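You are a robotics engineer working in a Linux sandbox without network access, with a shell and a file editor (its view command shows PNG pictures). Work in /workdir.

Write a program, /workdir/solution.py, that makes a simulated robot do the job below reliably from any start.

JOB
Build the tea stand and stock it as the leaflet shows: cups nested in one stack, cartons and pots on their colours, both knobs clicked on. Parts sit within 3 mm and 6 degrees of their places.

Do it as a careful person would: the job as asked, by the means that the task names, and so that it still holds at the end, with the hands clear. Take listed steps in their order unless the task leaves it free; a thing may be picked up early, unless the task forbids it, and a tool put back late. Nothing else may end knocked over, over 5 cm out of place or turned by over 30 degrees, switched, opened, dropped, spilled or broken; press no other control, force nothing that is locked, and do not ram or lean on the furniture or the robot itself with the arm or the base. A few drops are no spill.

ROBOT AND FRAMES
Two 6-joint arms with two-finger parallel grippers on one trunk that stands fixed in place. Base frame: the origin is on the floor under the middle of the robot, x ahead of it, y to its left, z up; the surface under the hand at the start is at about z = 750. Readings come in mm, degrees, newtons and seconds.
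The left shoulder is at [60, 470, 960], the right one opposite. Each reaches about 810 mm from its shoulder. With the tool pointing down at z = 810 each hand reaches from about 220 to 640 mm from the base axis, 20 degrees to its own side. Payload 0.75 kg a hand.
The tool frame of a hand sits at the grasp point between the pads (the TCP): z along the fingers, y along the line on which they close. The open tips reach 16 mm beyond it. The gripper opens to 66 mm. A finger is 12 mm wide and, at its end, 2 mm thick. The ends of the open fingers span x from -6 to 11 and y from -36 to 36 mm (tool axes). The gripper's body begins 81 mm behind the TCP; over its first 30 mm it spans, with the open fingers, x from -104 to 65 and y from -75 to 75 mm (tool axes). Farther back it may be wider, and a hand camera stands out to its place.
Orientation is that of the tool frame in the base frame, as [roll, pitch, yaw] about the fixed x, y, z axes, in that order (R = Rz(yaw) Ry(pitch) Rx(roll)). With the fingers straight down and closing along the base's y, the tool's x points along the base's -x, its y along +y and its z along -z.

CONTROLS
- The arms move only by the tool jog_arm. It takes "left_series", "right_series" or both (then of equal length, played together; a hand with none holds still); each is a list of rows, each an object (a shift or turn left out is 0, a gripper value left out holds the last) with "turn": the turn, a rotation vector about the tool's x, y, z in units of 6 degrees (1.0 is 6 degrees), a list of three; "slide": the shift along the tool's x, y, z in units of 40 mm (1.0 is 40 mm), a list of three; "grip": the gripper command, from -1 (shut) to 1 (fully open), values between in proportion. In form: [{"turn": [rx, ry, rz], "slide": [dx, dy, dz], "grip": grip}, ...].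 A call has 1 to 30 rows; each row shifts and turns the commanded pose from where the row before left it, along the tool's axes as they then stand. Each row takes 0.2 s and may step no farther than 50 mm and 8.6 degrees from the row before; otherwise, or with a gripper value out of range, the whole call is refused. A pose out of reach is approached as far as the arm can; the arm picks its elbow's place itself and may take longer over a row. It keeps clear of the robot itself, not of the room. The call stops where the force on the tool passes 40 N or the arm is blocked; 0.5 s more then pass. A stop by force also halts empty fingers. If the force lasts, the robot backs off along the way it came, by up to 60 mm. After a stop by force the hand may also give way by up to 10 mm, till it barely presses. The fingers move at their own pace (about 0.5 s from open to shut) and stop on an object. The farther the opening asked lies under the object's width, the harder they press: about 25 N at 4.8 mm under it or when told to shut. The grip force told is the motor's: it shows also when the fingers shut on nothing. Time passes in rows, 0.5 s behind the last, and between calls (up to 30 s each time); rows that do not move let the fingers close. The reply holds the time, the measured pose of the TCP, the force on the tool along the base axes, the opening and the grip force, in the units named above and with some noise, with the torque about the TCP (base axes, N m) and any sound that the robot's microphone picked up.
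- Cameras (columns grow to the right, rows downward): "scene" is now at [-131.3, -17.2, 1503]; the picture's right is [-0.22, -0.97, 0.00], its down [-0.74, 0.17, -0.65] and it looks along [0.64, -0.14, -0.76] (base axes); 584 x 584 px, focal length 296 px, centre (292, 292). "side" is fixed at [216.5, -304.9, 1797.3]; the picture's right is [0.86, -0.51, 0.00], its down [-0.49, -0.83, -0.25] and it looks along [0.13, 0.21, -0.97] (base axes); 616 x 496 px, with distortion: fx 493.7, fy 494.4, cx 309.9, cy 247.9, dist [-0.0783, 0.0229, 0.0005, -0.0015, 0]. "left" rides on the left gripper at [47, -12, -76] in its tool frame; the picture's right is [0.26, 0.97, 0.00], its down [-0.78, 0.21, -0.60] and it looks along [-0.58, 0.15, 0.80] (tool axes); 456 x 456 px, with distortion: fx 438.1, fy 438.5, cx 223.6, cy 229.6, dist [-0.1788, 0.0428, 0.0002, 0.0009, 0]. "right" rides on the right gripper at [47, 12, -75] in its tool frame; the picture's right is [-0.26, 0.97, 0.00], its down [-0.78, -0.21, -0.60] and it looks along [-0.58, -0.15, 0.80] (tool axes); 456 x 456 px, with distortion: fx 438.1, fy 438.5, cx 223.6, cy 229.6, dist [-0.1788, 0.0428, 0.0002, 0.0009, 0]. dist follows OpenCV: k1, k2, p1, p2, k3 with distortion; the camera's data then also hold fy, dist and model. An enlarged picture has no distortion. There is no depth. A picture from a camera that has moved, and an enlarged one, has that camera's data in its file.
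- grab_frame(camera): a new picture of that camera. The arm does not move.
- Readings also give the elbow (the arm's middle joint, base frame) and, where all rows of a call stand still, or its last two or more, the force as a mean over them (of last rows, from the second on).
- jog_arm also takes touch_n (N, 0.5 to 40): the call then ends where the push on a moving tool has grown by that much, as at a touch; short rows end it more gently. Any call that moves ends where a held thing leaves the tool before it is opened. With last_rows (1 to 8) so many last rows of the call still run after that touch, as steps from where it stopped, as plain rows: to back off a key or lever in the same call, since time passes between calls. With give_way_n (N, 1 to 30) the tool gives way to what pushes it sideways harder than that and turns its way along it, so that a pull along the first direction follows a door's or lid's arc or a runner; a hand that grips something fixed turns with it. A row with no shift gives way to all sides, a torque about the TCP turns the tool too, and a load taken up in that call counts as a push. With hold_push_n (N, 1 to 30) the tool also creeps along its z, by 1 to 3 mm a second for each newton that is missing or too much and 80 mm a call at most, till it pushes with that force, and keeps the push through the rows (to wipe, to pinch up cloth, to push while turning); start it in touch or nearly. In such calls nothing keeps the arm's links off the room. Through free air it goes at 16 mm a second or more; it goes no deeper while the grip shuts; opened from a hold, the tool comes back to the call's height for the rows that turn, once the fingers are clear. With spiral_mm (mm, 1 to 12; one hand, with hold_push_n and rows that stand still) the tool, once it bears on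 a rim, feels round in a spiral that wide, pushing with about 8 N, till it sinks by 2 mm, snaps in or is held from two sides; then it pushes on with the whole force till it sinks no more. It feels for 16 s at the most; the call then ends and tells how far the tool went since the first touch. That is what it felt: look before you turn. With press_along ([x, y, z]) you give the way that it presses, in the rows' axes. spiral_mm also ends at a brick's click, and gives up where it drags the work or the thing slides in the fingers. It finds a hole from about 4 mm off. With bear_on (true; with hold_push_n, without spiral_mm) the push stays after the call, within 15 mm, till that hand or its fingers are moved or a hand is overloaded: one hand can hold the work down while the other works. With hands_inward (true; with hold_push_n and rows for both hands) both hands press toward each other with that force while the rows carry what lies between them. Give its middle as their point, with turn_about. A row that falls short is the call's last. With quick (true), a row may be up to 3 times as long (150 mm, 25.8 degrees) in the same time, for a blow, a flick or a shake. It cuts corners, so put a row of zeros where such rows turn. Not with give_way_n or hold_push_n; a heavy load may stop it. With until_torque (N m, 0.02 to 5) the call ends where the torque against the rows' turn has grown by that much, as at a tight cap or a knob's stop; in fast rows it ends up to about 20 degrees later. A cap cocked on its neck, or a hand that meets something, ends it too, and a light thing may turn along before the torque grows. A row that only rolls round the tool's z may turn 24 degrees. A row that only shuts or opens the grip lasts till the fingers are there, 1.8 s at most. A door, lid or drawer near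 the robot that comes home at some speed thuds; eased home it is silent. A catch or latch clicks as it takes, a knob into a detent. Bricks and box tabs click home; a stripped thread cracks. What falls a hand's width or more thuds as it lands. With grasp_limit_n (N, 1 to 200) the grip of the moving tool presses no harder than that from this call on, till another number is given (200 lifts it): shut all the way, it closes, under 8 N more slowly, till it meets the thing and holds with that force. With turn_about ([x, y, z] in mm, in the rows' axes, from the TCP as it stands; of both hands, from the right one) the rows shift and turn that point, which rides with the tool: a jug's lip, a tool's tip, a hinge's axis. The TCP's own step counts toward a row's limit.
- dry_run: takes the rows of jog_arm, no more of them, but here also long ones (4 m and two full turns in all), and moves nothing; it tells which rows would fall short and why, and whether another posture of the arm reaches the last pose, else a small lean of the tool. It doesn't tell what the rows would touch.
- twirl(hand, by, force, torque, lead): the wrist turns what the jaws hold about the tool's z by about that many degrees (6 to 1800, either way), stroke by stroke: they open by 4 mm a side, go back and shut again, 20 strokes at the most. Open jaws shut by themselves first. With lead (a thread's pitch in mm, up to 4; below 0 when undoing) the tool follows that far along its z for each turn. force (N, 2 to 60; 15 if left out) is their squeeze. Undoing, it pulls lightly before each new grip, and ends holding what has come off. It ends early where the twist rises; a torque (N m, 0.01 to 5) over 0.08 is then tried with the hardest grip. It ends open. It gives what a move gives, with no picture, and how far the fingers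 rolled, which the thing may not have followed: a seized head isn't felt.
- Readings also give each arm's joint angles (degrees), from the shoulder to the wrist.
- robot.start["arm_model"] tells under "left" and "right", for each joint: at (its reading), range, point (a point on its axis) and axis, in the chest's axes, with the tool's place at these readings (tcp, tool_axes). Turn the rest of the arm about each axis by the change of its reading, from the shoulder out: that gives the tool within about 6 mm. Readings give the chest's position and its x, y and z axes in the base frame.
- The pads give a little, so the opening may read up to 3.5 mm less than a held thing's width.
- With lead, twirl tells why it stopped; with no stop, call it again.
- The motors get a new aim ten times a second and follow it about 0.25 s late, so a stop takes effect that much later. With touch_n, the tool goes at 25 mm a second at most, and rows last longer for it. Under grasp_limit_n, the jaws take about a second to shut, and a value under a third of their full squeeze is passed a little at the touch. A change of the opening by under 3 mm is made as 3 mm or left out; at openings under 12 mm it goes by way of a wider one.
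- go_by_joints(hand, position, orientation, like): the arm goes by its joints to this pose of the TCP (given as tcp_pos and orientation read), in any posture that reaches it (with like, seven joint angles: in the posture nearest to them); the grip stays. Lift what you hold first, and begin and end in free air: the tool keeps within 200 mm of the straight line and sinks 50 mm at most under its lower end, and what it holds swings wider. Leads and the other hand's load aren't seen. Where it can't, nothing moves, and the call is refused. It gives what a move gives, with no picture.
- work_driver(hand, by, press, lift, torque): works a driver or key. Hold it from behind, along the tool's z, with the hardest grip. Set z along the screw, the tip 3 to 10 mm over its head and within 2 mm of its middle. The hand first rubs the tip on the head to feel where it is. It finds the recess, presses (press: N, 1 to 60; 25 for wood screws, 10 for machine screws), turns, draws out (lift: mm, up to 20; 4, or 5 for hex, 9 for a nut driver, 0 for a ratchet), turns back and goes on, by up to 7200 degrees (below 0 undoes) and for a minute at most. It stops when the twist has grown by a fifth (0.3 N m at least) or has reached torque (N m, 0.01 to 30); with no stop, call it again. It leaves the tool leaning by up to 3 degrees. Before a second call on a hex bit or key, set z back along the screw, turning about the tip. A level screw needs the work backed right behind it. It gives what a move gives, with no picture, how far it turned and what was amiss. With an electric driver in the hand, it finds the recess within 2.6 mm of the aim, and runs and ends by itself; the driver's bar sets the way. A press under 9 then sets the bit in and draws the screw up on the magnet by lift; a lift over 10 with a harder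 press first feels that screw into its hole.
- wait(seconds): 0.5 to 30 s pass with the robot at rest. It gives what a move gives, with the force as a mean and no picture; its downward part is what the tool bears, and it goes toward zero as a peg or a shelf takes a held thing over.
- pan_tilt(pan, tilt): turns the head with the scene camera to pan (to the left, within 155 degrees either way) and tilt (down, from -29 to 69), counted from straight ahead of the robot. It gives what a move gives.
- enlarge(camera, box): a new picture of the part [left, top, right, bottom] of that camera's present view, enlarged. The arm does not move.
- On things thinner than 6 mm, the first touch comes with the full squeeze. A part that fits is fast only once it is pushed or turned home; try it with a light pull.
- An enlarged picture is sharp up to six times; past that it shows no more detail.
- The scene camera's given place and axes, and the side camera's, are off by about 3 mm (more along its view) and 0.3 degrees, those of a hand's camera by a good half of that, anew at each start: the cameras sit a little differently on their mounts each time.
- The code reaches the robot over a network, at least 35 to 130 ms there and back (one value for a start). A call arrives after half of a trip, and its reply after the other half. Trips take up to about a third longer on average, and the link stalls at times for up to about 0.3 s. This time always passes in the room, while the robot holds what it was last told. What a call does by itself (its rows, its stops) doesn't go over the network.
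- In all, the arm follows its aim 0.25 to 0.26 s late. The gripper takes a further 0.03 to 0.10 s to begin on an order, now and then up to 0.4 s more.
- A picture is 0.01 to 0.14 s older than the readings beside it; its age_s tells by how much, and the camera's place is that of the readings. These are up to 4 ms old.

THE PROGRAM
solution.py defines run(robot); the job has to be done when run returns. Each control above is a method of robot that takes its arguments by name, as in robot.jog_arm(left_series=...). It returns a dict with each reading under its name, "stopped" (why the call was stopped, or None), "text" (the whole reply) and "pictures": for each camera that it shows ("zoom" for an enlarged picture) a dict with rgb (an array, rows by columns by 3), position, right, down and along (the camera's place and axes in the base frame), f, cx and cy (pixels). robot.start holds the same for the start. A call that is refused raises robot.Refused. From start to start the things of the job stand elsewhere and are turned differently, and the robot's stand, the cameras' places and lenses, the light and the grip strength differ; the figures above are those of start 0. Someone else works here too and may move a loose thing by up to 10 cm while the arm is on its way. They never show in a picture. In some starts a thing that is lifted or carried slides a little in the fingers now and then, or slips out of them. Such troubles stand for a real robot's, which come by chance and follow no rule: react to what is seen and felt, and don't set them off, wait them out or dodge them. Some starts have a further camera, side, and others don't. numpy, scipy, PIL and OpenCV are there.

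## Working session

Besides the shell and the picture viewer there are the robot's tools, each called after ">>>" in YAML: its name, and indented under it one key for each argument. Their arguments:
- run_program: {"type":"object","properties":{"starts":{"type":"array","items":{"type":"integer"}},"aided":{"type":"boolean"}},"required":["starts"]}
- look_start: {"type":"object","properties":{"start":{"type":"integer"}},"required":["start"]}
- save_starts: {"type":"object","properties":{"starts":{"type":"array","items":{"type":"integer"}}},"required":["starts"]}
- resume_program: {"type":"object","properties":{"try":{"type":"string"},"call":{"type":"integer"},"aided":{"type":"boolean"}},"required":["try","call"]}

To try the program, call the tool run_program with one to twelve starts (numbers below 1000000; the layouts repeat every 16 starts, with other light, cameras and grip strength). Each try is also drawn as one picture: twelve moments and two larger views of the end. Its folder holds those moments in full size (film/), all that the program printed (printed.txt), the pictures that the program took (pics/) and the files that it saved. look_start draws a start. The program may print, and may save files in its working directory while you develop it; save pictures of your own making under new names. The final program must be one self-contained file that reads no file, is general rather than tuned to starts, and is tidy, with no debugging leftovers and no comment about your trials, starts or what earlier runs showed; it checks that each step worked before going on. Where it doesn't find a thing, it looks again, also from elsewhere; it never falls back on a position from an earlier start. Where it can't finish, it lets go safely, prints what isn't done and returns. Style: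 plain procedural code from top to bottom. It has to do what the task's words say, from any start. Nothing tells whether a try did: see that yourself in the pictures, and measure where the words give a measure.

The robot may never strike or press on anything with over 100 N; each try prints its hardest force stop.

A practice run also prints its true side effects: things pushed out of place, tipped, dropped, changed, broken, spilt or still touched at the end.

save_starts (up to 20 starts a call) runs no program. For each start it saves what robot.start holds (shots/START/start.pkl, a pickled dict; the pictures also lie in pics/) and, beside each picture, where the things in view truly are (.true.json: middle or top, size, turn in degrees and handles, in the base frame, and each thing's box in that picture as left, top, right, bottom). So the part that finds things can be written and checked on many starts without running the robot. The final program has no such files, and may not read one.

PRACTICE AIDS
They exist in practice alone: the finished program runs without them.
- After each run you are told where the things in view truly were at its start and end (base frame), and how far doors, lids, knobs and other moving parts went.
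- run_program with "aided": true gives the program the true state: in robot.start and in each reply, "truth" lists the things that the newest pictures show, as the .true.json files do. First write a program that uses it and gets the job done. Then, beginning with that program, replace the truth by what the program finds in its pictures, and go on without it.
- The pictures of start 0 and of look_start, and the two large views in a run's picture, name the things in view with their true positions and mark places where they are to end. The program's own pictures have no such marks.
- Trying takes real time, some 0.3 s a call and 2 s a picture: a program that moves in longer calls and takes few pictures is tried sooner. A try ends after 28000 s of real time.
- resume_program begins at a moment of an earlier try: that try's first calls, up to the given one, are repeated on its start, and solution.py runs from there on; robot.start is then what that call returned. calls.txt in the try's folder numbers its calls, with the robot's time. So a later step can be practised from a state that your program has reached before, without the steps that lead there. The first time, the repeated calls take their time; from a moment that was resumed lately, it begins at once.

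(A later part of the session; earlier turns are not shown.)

```bash
cd /workdir && cat src/40_arm.py src/45_path.py src/50_look.py
```

```text
# ---------------------------------------------------------------- the arms' build
# Joint angles here: heading, lean of the upper arm, bend of the elbow, forearm roll, wrist bend, tool roll.
# The readings are off by what the frames stand, flange (the joints' zeros), tool and camera come to hold.

def set_up_arm(start, hand):
    model = start["arm_model"][hand]
    chest = pose(start["chest position"], nearest_rotation(start["chest axes"]))
    shoulder, elbow, wrist = np.array(model["point"])[[1, 3, 5]]
    tool = chest @ pose(model["tcp"], nearest_rotation(model["tool_axes"]))
    arm = dict(name=hand, side=1 if hand == "left" else -1, shoulder=pose(apply(chest, shoulder)), aim=tool, reading=tool,
               lengths=(norm(elbow - shoulder), norm(wrist - elbow), norm(model["tcp"] - wrist)), held=None, resting=False,
               mount=inverse(tool) @ stated_pose(start["pictures"][hand]))
    arm["stand"] = frame(arm["shoulder"], None, (5, 5, 2, 0.4, 0.4, 0.2))
    arm["flange"] = frame(np.eye(4), arm["stand"], (0.8, 0.8, 0.6, 2.2, 2.2, 2.2))
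    arm["tool"] = frame(np.eye(4), arm["flange"], TOOL_PLAY)
    arm["camera"] = frame(arm["mount"], arm["tool"], (2.7, 2.7, 2.7, 0.2, 0.2, 0.2))
    arm["grip"] = frame(np.eye(4), arm["tool"], np.ones(6))
    arm["fingers"] = [frame(np.eye(4), arm["tool"], shape=s, play=0.05) for s in FINGER_SHAPES]
    arm["palm"] = frame(np.eye(4), arm["tool"], shape=palm_shape(arm["side"]))
    arm["limbs"] = [frame(np.eye(4), arm["stand"], shape=s) for s in (UPPER_ARM, FOREARM)]
    ARMS[hand] = arm


def other(arm):
    return ARMS["right" if arm["name"] == "left" else "left"]


def links(arm, q):
    """Poses of upper arm, forearm, wrist housing, wrist and tool about the shoulder; each has its z along the link."""
    upper_length, fore_length, hand_length = arm["lengths"]
    upper = pose(rotation=turn((0, 0, q[0])) @ turn((0, q[1], 0)))
    fore = upper @ pose((0, 0, upper_length), turn((0, q[2], 0)))
    housing = fore @ pose((0, 0, fore_length), turn((0, 0, q[3])))
    wrist = housing @ pose(rotation=turn((0, q[4], 0)))
    return upper, fore, housing, wrist, wrist @ pose((0, 0, hand_length), turn((0, 0, q[5])))


def solve_joints(arm, T):
    """Joint angles, elbow up, that put the tool at poses about the shoulder, or as near as the stretched arm gets."""
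    upper, fore, hand = arm["lengths"]
    x, y, z = np.moveaxis(T[..., :3, 3] - hand * T[..., :3, 2], -1, 0)
    reach, heading = np.sqrt(x * x + y * y + z * z), np.arctan2(y, x)
    bend = np.arccos(np.clip((reach ** 2 - upper ** 2 - fore ** 2) / (2 * upper * fore), -1, 1))
    lean = np.arccos(z / reach) - np.arctan2(fore * np.sin(bend), upper + fore * np.cos(bend))
    along = np.stack([np.sin(lean + bend) * np.cos(heading), np.sin(lean + bend) * np.sin(heading), np.cos(lean + bend)], -1)
    level = np.stack([-np.sin(heading), np.cos(heading), 0 * heading], -1)
    R = np.stack([np.cross(level, along), level, along], -2) @ T[..., :3, :3]
    wrist = np.arctan2(R[..., 1, 2], R[..., 0, 2]), np.arccos(np.clip(R[..., 2, 2], -1, 1)), np.arctan2(R[..., 2, 1], -R[..., 2, 0])
    return np.degrees(np.stack([heading, lean, bend, *wrist], -1))


def joints_for(arm, T):
    return solve_joints(arm, inverse(arm["stand"]["T"]) @ T)


def tool_at(arm, q):
    return arm["stand"]["T"] @ links(arm, q)[-1]


def strain(arm, q):
    """How awkward postures are; infinite beyond the joints' ranges."""
    reading = q - arm["flange"]["total"]
    room = np.minimum(reading - LOW_JOINTS, HIGH_JOINTS - reading)
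    return np.where(room.min(-1) < 0, np.inf, (1 - np.minimum(room / 16, 1)) ** 2 @ (1, 1, 3, 1, 2, 1))


def note_reading(arm, reading):
    """Moves the frames of an arm to a new reading of its tool's pose."""
    moved = difference(arm["reading"], reading)
    keep = np.exp(-norm(moved[:3]) / 250 - norm(moved[3:]) / 50 - 0.005)
    arm["tool"]["T"] = step(keep * difference(np.eye(4), arm["tool"]["T"]))
    loosen(arm["tool"], TOOL_PLAY * np.sqrt(1 - keep ** 2), keep)
    arm["reading"] = reading
    arm["q"] = solve_joints(arm, inverse(arm["shoulder"]) @ reading) + arm["flange"]["total"]
    upper, _, housing, _, tool = links(arm, arm["q"])
    gear = [100 * difference(tool, links(arm, arm["q"] + 0.01 * joint)[-1]) for joint in np.eye(6)]
    arm["flange"].update(T=tool, gear=np.transpose(gear))
    arm["limbs"][0]["T"], arm["limbs"][1]["T"] = upper, housing


def note_reply(reply):
    STATE["reply"] = reply
    for line in reply["text"].lower().splitlines():
        if line.strip().startswith("heard"):
            STATE["snaps"] += line.count("snap") + line.count("click") - line.count("pop")
    for hand, arm in ARMS.items():
        roll, pitch, yaw = reply[hand + "_orientation"]
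        note_reading(arm, pose(reply[hand + "_tcp_pos"], turn((0, 0, yaw)) @ turn((0, pitch, 0)) @ turn((roll, 0, 0))))
        arm["opening"] = reply[hand + "_gripper_width"]
        for finger, side in zip(arm["fingers"], (1, -1)):
            finger["T"] = pose((0, side * arm["opening"] / 2, 0))
        if arm["held"] and arm["held"]["kind"] == "cup":
            arm["held"]["shape"]["stretch"][1] = np.clip(arm["opening"] / CUP_WIDTH, 0.7, 1)


def bodies_of(arm):
    return arm["fingers"] + [arm["palm"]] + arm["limbs"]


# ---------------------------------------------------------------- moving

def jog(arm, aims, stride=30.0, **options):
    """Leads the commanded pose through the aims. Returns why it was stopped, or None."""
    rows = []
    for A, B in zip([arm["aim"]] + aims, aims):
        shift, spin = B[:3, 3] - A[:3, 3], difference(A, B)[3:]
        count = max(1, int(np.ceil(max(norm(shift), 4.5 * norm(spin)) / stride)))
        for i in range(count):
            axes = A[:3, :3] @ turn(spin * i / count)
            rows.append({"slide": (shift @ axes / count / 40).tolist(), "turn": (spin / count / 6).tolist()})
    arm["aim"] = aims[-1]
    for first in range(0, len(rows), 30):
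        reply = STATE["robot"].jog_arm(**{arm["name"] + "_series": rows[first:first + 30]}, **options)
        note_reply(reply)
        if reply["stopped"]:
            arm["aim"] = arm["reading"]
            return reply["stopped"]
    return None


def aim_for(arm, q):
    return arm["shoulder"] @ links(arm, q - arm["flange"]["total"])[-1]


def turn_joints(arm, by, stride=14.0):
    """Moves the aim by as much as turns the joints by these angles."""
    q = solve_joints(arm, inverse(arm["shoulder"]) @ arm["aim"])
    return jog(arm, [arm["shoulder"] @ links(arm, q + by)[-1]], stride)


def joints_toward(arm, goal):
    return joints_for(arm, goal) - joints_for(arm, where(arm["tool"]))


def set_opening(arm, opening, **options):
    rows = [{"grip": float(np.clip(opening / 33 - 1, -1, 1))}]
    note_reply(STATE["robot"].jog_arm(**{arm["name"] + "_series": rows}, **options))


# ---------------------------------------------------------------- room to move
# A relief holds the height of all that stands on the table, once for each margin by which that is widened.

def relief(without=None):
    heights = np.full(RELIEF_CELLS, TABLE_Z, np.float32)
    for thing in known_things():
        if thing is without or any(thing is arm["held"] for arm in ARMS.values()):
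            continue
        T = where(thing)
        for solid in thing["shape"]["solids"]:
            corners = apply(T, solid["corners"])
            cells = (corners[:, :2] - RELIEF_CORNER) / RELIEF_PITCH
            low, high = (np.clip(np.round(c), 0, RELIEF_CELLS).astype(int) for c in (cells.min(0) - 1, cells.max(0) + 2))
            if (high <= low).any():
                continue
            inside = np.zeros(high - low, np.uint8)
            cv2.fillConvexPoly(inside, cv2.convexHull(np.round(16 * (cells - low)[:, ::-1]).astype(np.int32)), 1, shift=4)
            x, y = np.ogrid[low[0]:high[0], low[1]:high[1]]
            x, y = x * RELIEF_PITCH + RELIEF_CORNER[0] - T[0, 3], y * RELIEF_PITCH + RELIEF_CORNER[1] - T[1, 3]
            top = np.full(inside.shape, corners[:, 2].max())
            for normal, offset in zip(solid["normals"] @ T[:3, :3].T, solid["offsets"]):
                if normal[2] > 0.3:
                    top = np.minimum(top, T[2, 3] + (offset - normal[0] * x - normal[1] * y) / normal[2])
            patch = heights[low[0]:high[0], low[1]:high[1]]
            np.maximum(patch, top * inside, out=patch, casting="unsafe")
    sizes = [2 * round(margin / RELIEF_PITCH) + 1 for margin in MARGINS]
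    return np.dstack([cv2.dilate(heights, cv2.getStructuringElement(cv2.MORPH_ELLIPSE, (size, size))) for size in sizes])


def wary_relief():
    """The relief, at least as high all over as the things whose places are not known."""
    tops = [TRAY_Z + THINGS[name]["shape"]["high"][2] for name, _, _ in PARTS if not THINGS[name]["known"]]
    return np.maximum(relief(), max(tops, default=TABLE_Z))


def height_over(land, points):
    """For each margin, how far the lowest of the points is above the relief."""
    cells = np.clip(((points[:, :2] - RELIEF_CORNER) / RELIEF_PITCH + 0.5).astype(int), 0, np.subtract(RELIEF_CELLS, 1))
    return (points[:, 2:] - land[cells[:, 0], cells[:, 1]]).min(0)


def room(land, points):
    """The gap that the points keep to all things, here and on the way straight up, as far as the largest margin."""
    return np.minimum(height_over(land, points), MARGINS).max()


def finger_points(opening):
    return np.vstack([skin(body) + (0, side * opening / 2, 0) for body, side in zip(FINGER_SHAPES, (1, -1))])


def arm_points(arm, q):
    """Points of the palm and the forearm in a posture."""
    _, _, housing, _, tool = (arm["stand"]["T"] @ link for link in links(arm, q))
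    return np.vstack([apply(tool, skin(arm["palm"]["shape"], 7)), apply(housing, skin(FOREARM, 14))])


def carried_points(arm):
    """Points of the fingers and of what they hold, in the tool's axes."""
    held = arm["held"]
    load = [apply(inverse(where(arm["tool"])) @ where(held), skin(held["shape"]))] if held else []
    return np.vstack([finger_points(arm["opening"])] + load)


def raised(arm, q, height):
    """The posture with the tool that much higher, and drawn toward the shoulder if it would be out of reach."""
    T = shifted(links(arm, q)[-1], height * UP)
    upper, fore, hand = arm["lengths"]
    wrist = T[:3, 3] - hand * T[:3, 2]
    reach_squared = upper ** 2 + fore ** 2 + 2 * upper * fore * np.cos(np.radians(min(q[2], LOW_JOINTS[2] + 6)))
    T[:2, 3] -= wrist[:2] * max(0, 1 - np.sqrt(max(reach_squared - wrist[2] ** 2, 1)) / norm(wrist[:2]))
    return solve_joints(arm, T)


def postures_between(a, b):
    count = int(np.ceil(max(abs(b - a) @ (0.5, 0.5, 0.3, 0.2, 0.2, 0.15), 1)))
    return list(np.linspace(a, b, count + 1)[1:])


def route(arm, goal, land):
    """Three legs of postures, up, across and down, that lead to the goal with the most room."""
    carried, start, found = carried_points(arm), arm["q"], []
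    wanted = SAFE_HEIGHT + (10 + 0.3 * abs(apply(arm["grasp"]["T"], PAD)[0]) if arm["held"] else 0)
    for height, extra in itertools.product((0, 30, 60, 100, 150, 200), (0, 80)):
        level = max(tool_at(arm, q)[2, 3] for q in (start, goal)) + height
        first, last = (raised(arm, q, min(level - tool_at(arm, q)[2, 3], 2 * height)) for q in (start, goal))
        first, last = (q if np.isfinite(strain(arm, q)) else end for q, end in ((first, start), (last, goal)))
        middle = raised(arm, (first + last) / 2, extra)
        if not np.isfinite(strain(arm, middle)):
            middle = (first + last) / 2
        legs = [postures_between(start, first), postures_between(first, middle) + postures_between(middle, last),
                postures_between(last, goal)]
        gaps = [[height_over(land, np.vstack([arm_points(arm, q), apply(tool_at(arm, q), carried)])) for q in leg[::2]]
                for leg in legs]
        lack = max(wanted - min(gap[-1] for gap in gaps[1]), 0) + 10 * max(-min(gap[0] for gap in gaps[0] + gaps[2]), 0)
        found.append((lack, legs))
        if lack == 0:
            break
    return min(found, key=lambda item: item[0])[1]


def travel(arm, goal):
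    """Takes the tool over all things to a true pose. Returns whether it got there."""
    q, land = joints_for(arm, goal), wary_relief()
    arm["free"] = []
    for _ in range(3):
        for leg in route(arm, q, land):
            aims = [shifted(aim_for(arm, posture), SAG * UP) for posture in leg]
            if norm(difference(arm["aim"], aims[-1])) > 4 and jog(arm, aims[(len(aims) - 1) % 3::3], 36):
                break
        miss = difference(where(arm["tool"]), goal)
        if norm(miss[:3]) < 20 and norm(miss[3:]) < 6:
            return True
        arm["aim"] = shifted(arm["reading"], SAG * UP)
    return False


def viewpoint(arm, eye, target):
    """An easy pose of the tool that has its camera at or near the eye, looking at the target."""
    land, found = wary_relief(), []
    homeward = unit((arm["stand"]["T"][:3, 3] - eye) * (1, 1, 0))
    for pull, roll in itertools.product(range(0, 250, 40), range(0, 360, 15)):
        position = eye + pull * homeward
        T = tool_pose(position, target - position, (0.1, 1, 0)) @ flat(0, 0, 0, roll) @ inverse(arm["camera"]["T"])
        q = joints_for(arm, T)
        found.append((strain(arm, q) + pull / 100 + (q[3] / 150) ** 2 + (q[5] / 150) ** 2, T, q))
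    for cost, T, q in sorted(found, key=lambda item: item[0]):
        points = np.vstack([arm_points(arm, q), apply(T, carried_points(arm))])
        if np.isfinite(cost) and height_over(land, points)[-1] > SAFE_HEIGHT:
            return T
    return None


# ---------------------------------------------------------------- looking

def take(camera, points=None):
    """A view of a camera: the whole picture, or enlarged so that it just shows the given points."""
    eye, wide = (STATE["scene"] if camera == "scene" else ARMS[camera]["camera"]), STATE["wide"][camera]
    size = np.array(wide["rgb"].shape[1::-1])
    if points is not None:
        X = apply(inverse(where(eye)), points)
        pixels = project(wide, X[X[:, 2] > 20])
    if points is None or not len(pixels) or np.ptp(pixels, axis=0).max() > 0.8 * size.min():
        reply = STATE["robot"].grab_frame(camera=camera)
    else:
        half = max(np.ptp(pixels, axis=0).max() / 2, size.min() / 11.5)
        middle = np.clip((pixels.min(0) + pixels.max(0)) / 2, half, size - half)
        box = np.r_[np.ceil(middle - half), np.floor(middle + half)].astype(int).tolist()
        reply = STATE["robot"].enlarge(camera=camera, box=box)
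    picture = reply["pictures"].get("zoom") or reply["pictures"][camera]
    if "left_tcp_pos" in reply:
        note_reply(reply)
    if camera == "scene":
        eye["on"]["T"] = stated_pose(picture)
    return dict(picture, frame=eye, camera=camera, robot=[body for arm in ARMS.values() for body in bodies_of(arm)])


def frozen(view):
    """A view that stays of use after the robot has moved on."""
    tray = THINGS["tray"]
    return dict(view, frame=frame(inverse(where(tray)) @ where(view["frame"]), tray),
                robot=[frame(where(body), shape=body["shape"]) for body in view["robot"]])


def around(T, x, y, z):
    """The corners of a box in the axes of a pose."""
    return apply(T, list(itertools.product(x, y, z)))


def observe(views, things=None):
    """Fits the known things and the arms to views taken together, unless the fit turns out a bad one."""
    things = known_things() if things is None else things
    for thing in things:
        loosen(thing, (0.08, 0.08, 0.03, 0.02, 0.02, 0.03))
    fingers = [finger for view in views if view["camera"] in ARMS and "dist" in view for finger in ARMS[view["camera"]]["fingers"]]
    memory = remember()
    groups = fit(views, things + fingers)
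    judged = [g for g in groups if g["thing"]["slot"] is not None]
    bad = [view for view in views if agreement(judged, view=view)[0] < 0.35]
    if bad:
        restore(memory)
        rest = [view for view in views if not any(view is b for b in bad)]
        return observe(rest, things) if rest else []
    return groups


def observe_anew(views, thing, f, guesses, sigmas):
    """Observes, and if the thing's edges agree poorly, tries other poses of the frame that carries it.

    Returns the share of its edges that are found in the end. A fit that finds few of them is not kept."""
    before, found = remember(), []
    share, count = agreement(observe(views), thing)
    if share > 0.6:
        return share
    after = remember()
    for T in guesses:
        restore(before)
        f["T"] = T
        loosen(f, sigmas)
        found.append((agreement(fit(views, [thing]), thing)[1], f["T"]))
    most, T = max(found, key=lambda item: item[0])
    restore(after)
    if most > 1.4 * count + 10:
        restore(before)
        f["T"] = T
        loosen(f, np.minimum(sigmas, 1))
        share = agreement(observe(views), thing)[0]
    if share < SEEN:
        restore(before)
        observe(views, [t for t in known_things() if t is not thing])
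    return share


def forget_moved(groups):
    """Forgets the loose things that the groups should show and do not. Returns whether there were any."""
    loose = [t for t in known_things() if t["on"] is THINGS["tray"] and t["kind"] != "base"]
    moved = [t for t in loose if sum(len(g["good"]) for g in groups if g["thing"] is t) > 40 and agreement(groups, t)[0] < 0.25]
    for thing in moved:
        thing["known"] = False
    return bool(moved)


# ---------------------------------------------------------------- finding things anywhere on the table

def likeness(logs, colours):
    """How well log colours fit expected ones, from 0 to 1, whatever the shading."""
    gap = logs - colours
    shade, slack = gap.mean(-1), 0.09 + 0.35 * colours.std(-1)
    return np.exp(-0.5 * (3 * gap.var(-1) / slack ** 2 + (np.maximum(abs(shade) - 0.3, 0) / 0.3) ** 2))


def explain(view, thing=None):
    """Adds coarse cells to a view: their log colours without the cast, how far known things explain them, and their depth.

    With a thing, only the cells that show this newly found thing are renewed."""
    C, things = where(view["frame"]), known_things()
    if thing is None:
        logs = np.log(cv2.resize(view["rgb"], None, fx=1 / CELL, fy=1 / CELL, interpolation=cv2.INTER_AREA) + np.float32(DARK))
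        pixels = (np.mgrid[:logs.shape[0], :logs.shape[1]][::-1].reshape(2, -1).T + 0.5) * CELL
        view["rays"] = sight(view, pixels) @ C[:3, :3].T
    depth, owner, colour = cast([(b["shape"], where(b)) for b in ([thing] if thing else things + view["robot"])], C[:3, 3], view["rays"])
    if thing is None:
        gap = logs.reshape(-1, 3) - colour
        teal = np.isfinite(gap[:, 0]) & (colour @ (-1, 0, 1) > 0.25)
        casts = [np.median(gap[part], axis=0) for part in (teal, np.isfinite(gap[:, 0]) & ~teal) if part.sum() > 100]
        view["logs"] = logs - np.float32(np.mean(casts, axis=0) if casts else 0)
        robot = (owner >= len(things)).reshape(logs.shape[:2]).astype(np.uint8)
        view["depth"] = np.where(cv2.dilate(robot, np.ones((5, 5))), 0, depth.reshape(robot.shape)).astype(np.float32)
        explained = np.nan_to_num(likeness(view["logs"], colour.reshape(logs.shape)), nan=0.7)
        view["explained"] = cv2.dilate(explained.astype(np.float32), np.ones((2, 2)))
    else:
        nearer = depth.reshape(view["depth"].shape) < view["depth"]
        view["depth"][nearer] = depth[nearer.ravel()]
        view["explained"][nearer] = 1


def evidence(view, body):
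    """For each cell, how much it speaks for an unknown thing of this shape's colours (up to 1) or against it."""
    match = np.max([likeness(view["logs"], np.log(np.multiply(c, 0.8) + DARK)) for c in body["colours"]], axis=0)
    return ((0.15 + 0.85 * match) * (1 - view["explained"]) - 0.3 * (1 - match) * view["explained"]).astype(np.float32)


def candidates(thing, views, resting, yaws, pitch=4.0):
    """Poses on the tray's plane at which a thing would fill unexplained patches of its colour, with their scores."""
    xs, ys = np.arange(-520, 520, pitch), np.arange(-250, 220, pitch)
    tray, body = where(THINGS["tray"]), thing["shape"]
    levels = np.linspace(0, min(apply(resting, body["corners"])[:, 2].max(), body["height"]), 9)[1::2]
    reach = np.arange(-int(body["radius"] / pitch) - 4, int(body["radius"] / pitch) + 5) * pitch
    grid = apply(tray, np.stack(np.meshgrid(xs, ys, levels), -1).reshape(-1, 3))
    total, seen = np.zeros((2, len(ys), len(xs) * len(levels)), np.float32)
    for view in views:
        X = apply(inverse(where(view["frame"])), grid).astype(np.float32)
        X[:, 2] = np.maximum(X[:, 2], 1)
        pixels = project(view, X).reshape(len(ys), -1, 2)
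        weight = (read_pixels(view["depth"], pixels / CELL) > norm(X, axis=1).reshape(seen.shape) - 8) & in_picture(view, pixels)
        total += weight * read_pixels(evidence(view, body), pixels / CELL)
        seen += weight
    layers = (total / (seen + 0.5)).reshape(len(ys), len(xs), -1)
    scores = np.zeros((len(yaws), len(ys), len(xs)))
    for (turned, yaw), (layer, z) in itertools.product(enumerate(yaws), enumerate(levels)):
        gap = distance_to(body, flat(0, 0, 0, yaw) @ resting, np.dstack(np.meshgrid(reach, reach, z)).reshape(-1, 3))
        inside, outside = gap < 1, (gap > 5) & (gap < 13)
        for image, area, weight in ((layers[..., layer], inside, 1), (np.maximum(layers[..., layer], 0), outside, -0.7)):
            kernel = area.reshape(len(reach), -1) / max(area.sum(), 1)
            scores[turned] += weight * cv2.filter2D(image, -1, kernel) / len(levels)
    best, turned = scores.max(0), scores.argmax(0)
    found = []
    for row, column in np.argwhere((best == cv2.dilate(best, np.ones((7, 7)))) & (best > 0.08)):
        x, y = xs[column], ys[row]
        floor = 0 if abs(x) < 372 and -190 < y < 130 else TABLE_Z - TRAY_Z
        found.append((best[row, column], tray @ flat(x, y, floor, yaws[turned[row, column]]) @ resting))
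    return sorted(found, key=lambda item: -item[0])


def try_pose(thing, T, sigmas, views):
    """Fits a thing from a guessed pose. Returns the share of its edges that the views then show, and their number."""
    put(thing, T, THINGS["tray"], sigmas)
    thing["known"] = True
    return agreement(fit(views, [thing]), thing)


def find(thing, views):
    """Looks in explained views for a thing that stands anywhere on the table. Returns whether it is known now."""
    thing["known"] = False
    yaws = [0] if thing["shape"]["round"] else np.arange(0, 180, 12)
    memory, best, merit = remember(), None, 0.0
    for score, T in candidates(thing, views, np.eye(4), yaws)[:4]:
        if score > merit:
            share, count = try_pose(thing, T, (5, 5, 0.5, 0.2, 0.2, 0.2 if thing["shape"]["round"] else 8), views)
            if share > 0.45 and count > 8 and score * share > merit:
                best, merit = remember(), score * share
            restore(memory)
    if best:
        restore(best)
        for view in views:
            explain(view, thing)
    return thing["known"]


# ---------------------------------------------------------------- the first survey

def tray_in(view):
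    """The pose of the tray by the outline of its colour, or None."""
    logs = np.log(cv2.GaussianBlur(view["rgb"], (0, 0), 1) + np.float32(DARK))
    teal = (logs[..., 1] - logs[..., 0] > 0.25) & (logs[..., 2] - logs[..., 0] > 0.25) & (abs(logs[..., 2] - logs[..., 1]) < 0.35)
    teal = cv2.morphologyEx(teal.astype(np.uint8), cv2.MORPH_OPEN, np.ones((2, 2)), anchor=(0, 0))
    C = where(view["frame"])
    rays = sight(view, np.argwhere(teal)[:, ::-1] + 1.5) @ C[:3, :3].T
    rays = rays[rays[:, 2] < -0.1]
    points = (C[:2, 3] + rays[:, :2] * ((TRAY_Z + 3 - C[2, 3]) / rays[:, 2:])).astype(np.float32)
    for radius in (520, 450, 420) if len(points) > 200 else ():
        centre = np.percentile(points, (3, 97), axis=0).mean(0)
        points = points[norm(points - centre, axis=1) < radius]
        middle, (width, depth), angle = cv2.minAreaRect(points)
        if abs(max(width, depth) - 744) < 50 and abs(min(width, depth) - 320) < 50:
            return flat(*middle, TRAY_Z, (angle if width > depth else angle + 90) % 180 - 180) @ pose((0, 30, 0))
    return None


def table_views():
    """Three enlarged views of the scene camera that cover the tray and the table round it."""
    tray = where(THINGS["tray"])
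    return [take("scene", around(tray, (x - 150, x + 150), (-270, 160), (0, 60))) for x in (-270, 0, 270)]


def calibrate(arm):
    """Finds how a hand's camera sits on its mount, by the fingers' edges at two openings. Returns the share of them found."""
    views = []
    for opening in (20, 46):
        set_opening(arm, opening)
        views.append(dict(take(arm["name"]), robot=[dict(finger) for finger in arm["fingers"]]))
    memory, outcomes = remember(), []
    for shift in [(0, 0, 0), *itertools.product((-3, 3), repeat=3)]:
        restore(memory)
        arm["camera"]["T"] = pose(shift) @ arm["mount"]
        prior, drift = STATE["covariance"], np.zeros(len(STATE["covariance"]))
        for schedule in ((2.5, 1.5), (2.0, 1.3, 1.0, 0.8)):
            groups = [group for view in views for group in expected_edges(view, view["robot"])]
            if groups and len(schedule) == 2:
                search(groups, prior, drift)
            if groups:
                STATE["covariance"] = refine(groups, prior, drift, schedule)
        outcomes.append((*agreement(groups), remember()))
    share, count, best = max(outcomes, key=lambda outcome: outcome[1])
    restore(best if share > 0.6 and count > 60 else memory)
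    return share if count > 60 else 0.0


def set_up_things():
    for name, kind, _ in [("tray", "tray", None)] + PARTS:
        THINGS[name] = frame(np.eye(4), THINGS.get("tray"), np.ones(6), shape=dict(SHAPES[kind], stretch=np.ones(3)),
                             kind=kind, name=name, play=EDGE_PLAY.get(kind, 0.1), known=False, done=False, snapped=False, failed=[])


def find_kit():
    """Finds the tray, and the wooden parts in their holders. Returns the views of the table, if it has."""
    tray, base = THINGS["tray"], THINGS["base"]
    for head in (None, (0, 50), (-25, 50), (25, 50)):
        if head:
            note_reply(STATE["robot"].pan_tilt(pan=head[0], tilt=head[1]))
        T = tray_in(take("scene"))
        if T is None:
            continue
        put(tray, T, None, (8, 8, 0.1, 0.02, 0.02, 1.2))
        tray["known"] = True
        holders = [THINGS[name] for name, _, home in PARTS if home is not None]
        for name, _, home in PARTS:
            if home is not None:
                put(THINGS[name], T @ home, tray, (0.8, 0.4, 0.1, 0.4, 0.05, 0.15))
                THINGS[name]["known"] = True
        views = table_views()
        if agreement(observe(views, holders))[0] < 0.5:
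            continue
        memory, outcomes = remember(), []
        for yaw in (0, 180):
            share, count = try_pose(base, where(tray) @ flat(0, 0, 0, yaw), (15, 8, 0.1, 0.03, 0.03, 2.5), views)
            outcomes.append((share * count, share, remember()))
            restore(memory)
        _, share, memory = max(outcomes, key=lambda outcome: outcome[0])
        restore(memory)
        if share > 0.5:
            return views
    return []
```

```bash
cd /workdir && cat src/60_plan.py src/70_handle.py
```

```text
# ---------------------------------------------------------------- grasps
# A spot is where the middle of the pads lies on a thing: x, y, z, the turn and the roll of the line on which the
# fingers close, the width that they meet, and how little that hold is liked.

def spots_of(kind):
    if kind == "wall":
        return [(x, 0, 42, 0, 0, 6, (x / 70) ** 2) for x in (0, -22, 22, -68, 68, -95, 95, -115, 115)]
    if kind == "divider":
        return [(x, 0, z, 0, 0, 6, (x / 70) ** 2 + cost) for x in (0, -16, 16, -32, 32, -45, 45) for z, cost in ((50, 0), (57, 0.5))]
    if kind == "panel":
        places = ((0, 118), (12, 116), (23, 98), (34, 78), (44, 58))
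        return [(side * x, 0, z, 0, 0, 6, (x / 70) ** 2) for x, z in places for side in (1, -1) if x or side > 0]
    if kind == "rail":
        holds = ((0, 10.5, 0), (-11, 8, 0.4), (11, 8, 0.4), (-22, 7, 1), (22, 7, 1), (-30, 7, 1.8), (30, 7, 1.8))
        return [(side * x, 0, z, 0, roll, 24 + abs(roll) / 15, (x / 45) ** 2 + cost) for roll, z, cost in holds
                for x in (0, 20, 40, 55, 70, 110, 125, 140) for side in (1, -1) if x or side > 0]
    if kind in CARTONS:
        spots = [(0, y, z, 90, 0, 56, abs(y) / 15 + cost) for y in (0, -4, 4) for z, cost in ((63, 0), (69, 0.3), (73, 1))]
        return spots + [(x, 0, 63, 0, 0, 22, (x / 30) ** 2) for x in (0, -14, 14)]
    if kind in POTS:
        return [(0, 0, 56, 0, 0, 34, 0), (0, 0, 63, 0, 0, 34, 0.4)]
    return [(0, 0, 58, 0, 0, 58, 0)] if kind == "cup" else [(0, 0, 13, 0, 0, 20, 0)]


def grasps_of(kind):
    """All poses of the tool, in a thing's axes, that take it with the palm clear of it."""
    body = SHAPES[kind]
    if "grasps" not in body:
        body["grasps"] = []
        palms = np.vstack([skin(arm["palm"]["shape"])[::3] for arm in ARMS.values()])
        for (x, y, z, yaw, roll, width, cost), lean in itertools.product(spots_of(kind), np.arange(-67.5, 68, 7.5)):
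            T = flat(x, y, z, yaw) @ pose(rotation=turn((roll, 0, 0)) @ turn((0, lean + 180, 0))) @ pose(-PAD)
            if distance_to(body, np.eye(4), apply(T, palms)).min() > 8:
                depth = body["high"][2] - apply(T, finger_points(width))[:, 2].min()
                body["grasps"].append(dict(T=T, roll=roll, width=width, opening=min(width + (12 if roll else 18), 66), depth=depth,
                                           cost=cost + 0.6 * (lean / 60) ** 2))
    return body["grasps"]


def twins(thing, T):
    """The poses in which a thing looks the same as in T."""
    return np.array([T @ flat(0, 0, 0, yaw) for yaw in range(0, 360, 15 if thing["shape"]["round"] else 180)])


# ---------------------------------------------------------------- choosing arms and grasps
# A site is one end of a transfer for one arm: it knows the tool's poses for each grasp and each twin of the thing's pose.

def entry_height(thing, T, land):
    """How far above its place a thing is clear of all that stands near."""
    return 10 - min(height_over(land, apply(T, skin(thing["shape"])))[2], 0)


def site(arm, thing, T, land, grasps, taking):
    places = twins(thing, T)
    poses = places[None] @ np.array([grasp["T"] for grasp in grasps])[:, None]
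    above = poses.copy()
    above[..., 2, 3] += HOVER + (np.array([[grasp["depth"]] for grasp in grasps]) if taking else entry_height(thing, T, land) - 10)
    q = joints_for(arm, poses)
    bounds = strain(arm, q) + strain(arm, joints_for(arm, above)) + 0.2 * (q[..., 3] / 150) ** 2 + 0.2 * (q[..., 5] / 150) ** 2
    for failed in thing["failed"] if taking else ():
        bounds += 1.5 * np.exp(5 * (np.einsum("gtij,ij->gt", poses[..., :3, :3], failed) - 3))
    return dict(arm=arm, land=land, grasps=grasps, places=places, poses=poses, q=q, bounds=bounds, taking=taking, rated={})


def rate(end, index):
    """The cost of a grasp at a site, with the room that it leaves, and the twin pose for which that holds."""
    if index not in end["rated"]:
        grasp, best = end["grasps"][index], (np.inf, None)
        fingers = finger_points(grasp["opening"] if end["taking"] else min(grasp["width"] + RELEASE, 66))
        for twin in np.argsort(end["bounds"][index]):
            if end["bounds"][index, twin] >= best[0]:
                break
            finger_room = room(end["land"], apply(end["poses"][index, twin], fingers))
            arm_room = room(end["land"], arm_points(end["arm"], end["q"][index, twin])) if finger_room > 1 else 0
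            if arm_room > 4:
                cost = end["bounds"][index, twin] + 3 / finger_room + 12 / arm_room - 15 / MARGINS[-1]
                best = min(best, (cost, end["places"][twin]), key=lambda item: item[0])
        end["rated"][index] = best
    return end["rated"][index]


def best_grasps(ends, count=1, limit=np.inf):
    """The best grasps that serve at all these sites, as (cost, index) pairs."""
    grasps = ends[0]["grasps"]
    bounds = np.array([grasp["cost"] for grasp in grasps]) + sum(end["bounds"].min(1) for end in ends)
    found = []
    for index in np.argsort(bounds):
        if bounds[index] >= (found[-1][0] if len(found) == count else limit):
            break
        cost = grasps[index]["cost"]
        for end in ends:
            cost = cost + rate(end, index)[0] if cost < limit else np.inf
        if cost < limit:
            found = sorted(found + [(cost, index)])[:count]
    return found


def transfer(cost, source, target, index):
    return dict(cost=cost, arm=source["arm"], grasp=source["grasps"][index], start=rate(source, index)[1], end=rate(target, index)[1])


def free_places(thing, land):
    """Poses on the tray or the table in which a thing would stand well apart from all others."""
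    tray, places = where(THINGS["tray"]), []
    if thing["kind"] in PLATES:
        holders = [tray @ flat(x, y, 0) for x in (-110, 110) for y in (-145.7, -92.8)]
        return [T for T in holders if height_over(land, apply(T, skin(thing["shape"])))[2] > -10.5]
    foot = skin(thing["shape"])[skin(thing["shape"])[:, 2] < 12]
    for x, y, yaw in itertools.product(range(-540, 541, 45), range(-160, 121, 40), (0,) if thing["shape"]["round"] else range(0, 180, 30)):
        local = flat(x, y, 0 if abs(x) < 372 else TABLE_Z - TRAY_Z, yaw)
        points = apply(local, foot)
        if abs(points[:, 0]).max() < 600 and points[:, 1].min() > -205 and height_over(land, apply(tray, points))[-1] > -1:
            places.append(tray @ local)
    return places


def plan_relay(thing, sources, targets, land):
    """The first of two transfers, by way of a free place, or None."""
    firsts, seconds = ([(end, best_grasps([end], 14)) for end in ends] for ends in (sources, targets))
    found = []
    for T in free_places(thing, land):
        halves = [[(end, [index for _, index in good], np.array([cost for cost, _ in good]),
                    site(end["arm"], thing, T, land, [end["grasps"][index] for _, index in good], not end["taking"]))
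                   for end, good in ends if good] for ends in (firsts, seconds)]
        if all(halves):
            found.append((sum(min((costs + stop["bounds"].min(1)).min() for _, _, costs, stop in half) for half in halves), halves))
    best = dict(cost=np.inf)
    for bound, halves in sorted(found, key=lambda item: item[0])[:40]:
        if bound < best["cost"]:
            first, second = (min(((cost + rate(stop, k)[0], end, indices[k], rate(stop, k)[1]) for end, indices, costs, stop in half
                                  for k, cost in enumerate(costs)), key=lambda item: item[0]) for half in halves)
            if first[0] + second[0] < best["cost"]:
                _, end, index, place = first
                best = dict(cost=first[0] + second[0], arm=end["arm"], grasp=end["grasps"][index], start=rate(end, index)[1], end=place)
    return best if "arm" in best else None


def sites_for(thing, goal):
    land, grasps = relief(without=thing), grasps_of(thing["kind"])
    return land, *([site(arm, thing, T, land, grasps, T is not goal) for arm in ARMS.values()] for T in (where(thing), goal))


def plan_direct(sources, targets):
    found = [transfer(cost, *ends, index) for ends in zip(sources, targets) for cost, index in best_grasps(ends)]
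    return min(found, key=lambda plan: plan["cost"], default=None)


# ---------------------------------------------------------------- fine moves
# The joints' friction is steady only while they keep turning one way. So the tool comes down to its goal without
# ever rising, and the light wrist makes up for what it strays to the side.

def views_of(arm, points):
    """Enlarged views of the points by the scene camera and the resting hand, and the view of this hand."""
    cameras = ["scene"] + ([other(arm)["name"]] if other(arm)["resting"] else [])
    return [take(camera, points) for camera in cameras] + [take(arm["name"])]


def look(arm, points):
    return observe(views_of(arm, points))


def surroundings(thing, T, margin=25):
    low, high = thing["shape"]["low"] - margin, thing["shape"]["high"] + margin
    return around(T, *zip(low, high))


def slack(arm):
    """How far the tool is above its aim: some millimetres when it has come down freely, and more where it presses."""
    return arm["reading"][2, 3] - arm["aim"][2, 3]


def push(arm):
    """By how many millimetres the slack exceeds that of a free descent."""
    return slack(arm) - min(max(arm["free"][-4:] + [SLACK_DOWN - 1.5] + [SLACK_DOWN + 2] * (len(arm["free"]) < 2)), SLACK_DOWN + 3)


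def vertical(arm, height):
    """The turns of the joints that raise or lower the tool, with what their friction first takes up."""
    tool = where(arm["tool"])
    sunk = np.clip((slack(arm) - SLACK_UP) / (SLACK_DOWN - SLACK_UP), 0, 1)
    way = np.clip(joints_toward(arm, shifted(tool, np.sign(height) * UP)) / 0.04, -1, 1)
    backlash = sunk if height > 0 else max(0.75 - sunk, 0)
    return joints_toward(arm, shifted(tool, height * UP)) + backlash * FRICTION * way


def leverage(arm, point):
    """How far a point of the tool moves, in world axes, for a degree of each joint."""
    gear = arm["flange"]["gear"]
    return where(arm["tool"])[:3, :3] @ (gear[:3] + np.radians(np.cross(gear[3:].T, point)).T)


def sideways(arm, point, shift, yaw):
    """The turns of the joints, those of the wrist above all, that shift a point of the tool and turn it about the vertical."""
    tool, gear = where(arm["tool"]), arm["flange"]["gear"]
    fine = shift * min(1, 2.5 / max(norm(shift), 1e-6))
    J = np.vstack([leverage(arm, point), tool[2, :3] @ gear[3:]])
    return AGILITY * (J.T @ np.linalg.solve(J * AGILITY @ J.T, np.r_[fine, yaw])) + joints_toward(arm, shifted(tool, shift - fine))


def align(arm, goal, tolerance):
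    """Turns the tool as in the goal and brings it over the goal, at its present height."""
    for _ in range(4):
        tool = where(arm["tool"])
        over = shifted(goal, (tool[2, 3] - goal[2, 3]) * UP)
        miss = difference(tool, over)
        if norm(miss[3:]) < tolerance and norm(miss[:3]) < 2.5:
            break
        turn_joints(arm, joints_toward(arm, over))
    arm["free"] = []


def descend(arm, point, goal, least=3.0, most=30.0, press=5.0, leeway=0.0, exact=np.inf):
    """Lowers the tool in ever smaller steps till a point of it is as in the goal pose, and as exactly as asked.

    Returns False where it comes to bear on something."""
    last, waits = None, 0
    for _ in range(45):
        tool = where(arm["tool"])
        error = apply(goal, point) - apply(tool, point)
        aside = error * (1, 1, 0) * max(0, 1 - leeway / max(norm(error[:2]), 1e-6))
        down = error[2] < -0.6
        if not down and norm(aside) < exact + 0.06 * waits:
            return True
        waits += not down
        yaw = turn_vector(goal[:3, :3] @ tool[:3, :3].T)[2]
        drop = max(error[2], min(-least, 0.45 * error[2]), -most) if down else 0
        shift = (0.55 if drop < -5 else 0.75) * aside + (0 if last is None else 0.2 * (aside - last))
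        by = sideways(arm, point, shift, 0.5 * np.sign(yaw) * max(abs(yaw) - 0.08 - leeway / 2, 0))
        last = aside
        if turn_joints(arm, by + (vertical(arm, min(drop, -1.3)) if down else 0)):
            return False
        if down and apply(where(arm["tool"]), point)[2] - apply(tool, point)[2] < min(0.7 * drop, -0.9) and push(arm) < press:
            arm["free"].append(slack(arm))
        elif push(arm) > press:
            return False
    return False


def rub(arm, point, goal):
    """Slides a point of the tool that bears lightly on a rim to and fro across its goal. Returns whether it sinks in."""
    top, aim = apply(where(arm["tool"]), point)[2], arm["aim"]
    for _ in range(6):
        tool = where(arm["tool"])
        toward = unit((apply(goal, point) - apply(tool, point)) * (1, 1, 0))
        yaw = turn_vector(goal[:3, :3] @ tool[:3, :3].T)[2]
        ease = joints_toward(arm, shifted(tool, 0.7 * (push(arm) - 2.5) * UP))
        if turn_joints(arm, sideways(arm, point, 1.1 * toward, 0.5 * yaw) + ease):
            break
        if apply(where(arm["tool"]), point)[2] < top - 2:
            return True
    jog(arm, [aim])
    return False


def rise(arm, height):
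    """Lifts the tool straight up by about that much, or as far as the arm reaches."""
    top = where(arm["tool"])[2, 3] + height
    for _ in range(4):
        lack = top - where(arm["tool"])[2, 3]
        if lack < 3:
            break
        by = joints_toward(arm, tool_at(arm, raised(arm, arm["q"], lack + max(slack(arm) - SLACK_DOWN, 0)))) + vertical(arm, 0.01)
        turn_joints(arm, by, 10)
    arm["free"] = []


def relax(arm):
    """Takes the push out of the arm, so that the hand does not sink."""
    if slack(arm) > SLACK_DOWN:
        turn_joints(arm, joints_toward(arm, shifted(where(arm["tool"]), (slack(arm) - SLACK_DOWN + 2) * UP)))


# ---------------------------------------------------------------- taking hold and letting go

def holds(arm):
    return arm["held"] is not None and arm["opening"] > arm["grasp"]["width"] - (8 if arm["grasp"]["width"] > 12 else 4.2)


def attach(arm, thing, grasp):
    """Lets a thing ride with the hand that has shut on it, squared up between the pads."""
    T = inverse(where(arm["tool"])) @ where(thing)
    pad = apply(inverse(T), PAD)
    if not thing["shape"]["round"]:
        R = turn(np.degrees(np.cross(T[:3, :3] @ grasp["T"][:3, 1], (0, 1, 0)))) @ T[:3, :3]
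        T = pose(PAD - R @ pad, R)
    T[1, 3] -= apply(T, apply(grasp["T"], PAD))[1]
    rolled = abs(grasp["roll"] * T[:3, 0])
    put(arm["grip"], where(arm["tool"]), arm["tool"], np.r_[0.8, 0.25 + 0.04 * norm(rolled), 0.8, (0.5, 1.0, 0.5) + 0.3 * rolled])
    put(thing, where(arm["tool"]) @ T, arm["grip"], np.full(6, 0.05))
    arm.update(held=thing, grasp=grasp)


def let_go(arm, carrier):
    """Opens the hand and takes it up."""
    thing, grasp = arm["held"], arm["grasp"]
    relax(arm)
    put(thing, where(thing), carrier, (0.8, 0.8, 0.8, 1, 1, 0.5))
    arm["held"], thing["shape"]["stretch"][1] = None, 1
    set_opening(arm, grasp["width"] + RELEASE)
    rise(arm, grasp["depth"] + 15)


def loosen_touched(thing):
    """Allows for a thing having pushed the base, and the parts on it that it touches."""
    base, points = THINGS["base"], apply(where(thing), skin(thing["shape"]))
    loosen(base, (1.5, 1.5, 0, 0, 0, 0.5))
    for near in known_things():
        if near["on"] is base and distance_to(near["shape"], where(near), points).min() < 4:
            loosen(near, (0.5, 0.5, 0.3, 0.7, 0.2 if near["kind"] in ("wall", "rail") else 0.7, 0.1))


def look_held(arm, place=None, touched=False):
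    """Looks at what the hand holds, which may have slid and turned, and at its place. Returns whether it is seen in the hand."""
    thing, grip = arm["held"], arm["grip"]
    if not holds(arm):
        return False
    loosen(grip, (0.3, 0.1, 0.3, 0.2, 0.4, 0.2))
    if touched:
        loosen(grip, (0.7, 0.3, 0.7, 0.5, 1.5, 0.3))
        loosen_touched(thing)
    views = views_of(arm, np.vstack([surroundings(thing, where(f)) for f in (place or thing, thing)]))
    down = unit(-where(arm["tool"])[2, :3] * (1, 0, 1))
    rolled = arm["grasp"]["roll"] * (inverse(where(arm["tool"])) @ where(thing))[:3, 0]
    slips = [(slide, (0, pivot, 0)) for slide in (0, 5, 10, 15, -5) for pivot in (0, -7, 7)]
    slips += [(slide, share * rolled) for slide in (0, 4) for share in (0.5, 1) if rolled.any()]
    guesses = [pose(PAD + slide * down, turn(spin)) @ pose(-PAD) @ grip["T"] for slide, spin in slips]
    share = observe_anew(views, thing, grip, guesses, (3, 0.4, 3, 1.5, 4, 0.7))
    if place:
        follow(place)
    return holds(arm) and share >= SEEN


def pick(arm, thing, plan):
    """Takes a thing from where it stands. Returns whether it is seen in the hand."""
    grasp = plan["grasp"]
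    put(thing, plan["start"], thing["on"], (1.2, 1.2, 0.3, 0.3, 0.3, 0.1 if thing["shape"]["round"] else 1.2))
    arm["resting"] = False
    set_opening(arm, grasp["opening"])
    if not travel(arm, shifted(where(thing) @ grasp["T"], (grasp["depth"] + HOVER) * UP)):
        return False
    for height in (grasp["depth"] + 4, 0):
        groups = look(arm, surroundings(thing, where(thing)))
        thing["known"] = agreement(groups, thing)[0] > 0.4
        if forget_moved(groups) or not thing["known"]:
            rise(arm, 50)
            return False
        if height:
            align(arm, where(thing) @ grasp["T"], 1.0)
        if not descend(arm, PAD, shifted(where(thing) @ grasp["T"], height * UP), least=3 if height else 2, exact=1.0):
            rise(arm, grasp["depth"] + HOVER)
            return False
    set_opening(arm, CUP_GRIP if thing["kind"] == "cup" else 0)
    attach(arm, thing, grasp)
    if arm["opening"] > grasp["width"] + 1.2:
        let_go(arm, plan["carrier"])
        return False
    rise(arm, 40)
    if thing["kind"] == "cup":
        loosen(arm["grip"], (3, 0.5, 2, 1, 3, 0))
    return look_held(arm)


# ---------------------------------------------------------------- putting things in their places
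# A place is a frame with "gates": the heights above it at which the thing has to be exactly over it.

def hand_pose(arm, T):
    """The pose of the tool that brings what it holds to T."""
    return T @ inverse(where(arm["held"])) @ where(arm["tool"])


def foot_of(arm):
    """The foot of what the hand holds, in the tool's axes."""
    return (inverse(where(arm["tool"])) @ where(arm["held"]))[:3, 3]


def lower_held(arm, place, offset, **options):
    """Lowers the foot of what the hand holds to a point in the axes of its place."""
    return descend(arm, foot_of(arm), hand_pose(arm, where(place) @ pose(offset)), **options)


def height_in(thing, place):
    return where(thing)[2, 3] - where(place)[2, 3]


def follow(place):
    """Moves a place over the tops of the parts that carry it."""
    things = [below["thing"] for below in place["below"]]
    tops = [apply(inverse(where(place["on"])) @ where(thing), thing["shape"]["height"] * UP) for thing in things]
    if tops:
        place["T"] = pose((*np.mean(tops, axis=0)[:2], place["T"][2, 3]), place["T"][:3, :3])
    if len(tops) == 2:
        x, y, _ = (tops[1] - tops[0]) @ place["T"][:3, :3]
        place["T"] = place["T"] @ flat(0, 0, 0, np.degrees(np.arctan(y / x)))


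def lodged(thing, place):
    """Whether all of a thing's foot is so far down in its place that it stays there when it is let go."""
    corners = thing["shape"]["corners"]
    foot = apply(inverse(where(place)) @ where(thing), corners[corners[:, 2] < 0.1])
    return foot[:, 2].max() < place["lodge"] and norm(foot[:, :2].mean(0)) < place["lodge"]


def enter(arm, place, aside):
    """Lowers what the hand holds through the gates of its place till it is down or bears on something."""
    thing = arm["held"]
    for number, gate in enumerate(place["gates"]):
        leeway = 0.4 * number
        if height_in(thing, place) > gate + 15:
            if not lower_held(arm, place, (*aside, gate + 9), leeway=leeway) or not look_held(arm, place):
                return
        if height_in(thing, place) > gate - 4:
            lower_held(arm, place, (*aside, gate + 2.5), least=1.5, press=3, leeway=leeway, exact=0.6)
            if not (lower_held(arm, place, (*aside, gate - 4.5), least=1.5, most=2.5, press=2.5, leeway=leeway)
                    or height_in(thing, place) < gate + 2 and rub(arm, foot_of(arm), hand_pose(arm, where(place) @ pose((*aside, 0))))):
                return
    lower_held(arm, place, (0, 0, -1), least=2.5, most=6 if place["gates"] else 20, press=3.5, leeway=1.2)


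def seat(arm, place):
    """Takes what the hand holds to its place. Returns whether it is seen to be down in it."""
    thing, first_gate = arm["held"], max(place["gates"], default=0)
    clear = max(entry_height(thing, where(place), relief()) - 10, first_gate)
    if not travel(arm, hand_pose(arm, shifted(where(place), (clear + HOVER) * UP))) or not look_held(arm, place):
        return False
    for aside in PECKS:
        if height_in(thing, place) > clear + 12:
            align(arm, hand_pose(arm, where(place)), 0.5)
            if clear > first_gate + 10:
                lower_held(arm, place, (0, 0, clear + 3), exact=1.0)
        enter(arm, place, aside)
        relax(arm)
        if not look_held(arm, place, True):
            return False
        if lodged(thing, place):
            return True
        height, turned = height_in(thing, place), norm(difference(where(place), where(thing))[3:5])
        if place["kind"] in PLATES and height < first_gate - 6:
            continue        # drawn up out of their slots, it would take the walls along
        if place["kind"] == "wall" and height < first_gate - 1.5 and rub(arm, foot_of(arm), hand_pose(arm, where(place))):
            continue
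        gate = min([gate for gate in place["gates"] if gate > height - 5], default=height)
        loosen_touched(thing)
        rise(arm, (gate + 9 if turned < 2 else clear + HOVER) - height)
        if not look_held(arm, place):
            return False
    return False


def tamp(arm, thing):
    """Pushes a knob or a cup that has just been let go down with the fingertips, a knob till it snaps on."""
    set_opening(arm, CUP_GRIP + 1 if thing["kind"] == "cup" else 0)
    look(arm, surroundings(thing, where(thing)))
    tool, points = where(arm["tool"]), finger_points(arm["opening"])
    heights = apply(tool, points)[:, 2]
    tip = np.mean(points[heights < heights.min() + 1.5], axis=0) * (1, 0, 1)
    on_top = shifted(tool, apply(where(thing), thing["shape"]["height"] * UP) - apply(tool, tip))
    if descend(arm, tip, shifted(on_top, 6 * UP), exact=1.0):
        descend(arm, tip, shifted(on_top, -15 * UP), least=2, most=2.5, press=3, leeway=0.5)
        more, aim = -1.5 * np.degrees(np.degrees(leverage(arm, tip)[2] / 1000) / STIFFNESS), arm["aim"]
        snaps = sum(t["snapped"] for t in THINGS.values())
        for _ in range(7 if thing["kind"] == "knob" else 0):
            if STATE["snaps"] > snaps or STATE["reply"][arm["name"] + "_contact_force"][2] > 28 or turn_joints(arm, more):
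                break
        jog(arm, [aim])
    loosen_touched(thing)
    rise(arm, 25)
```

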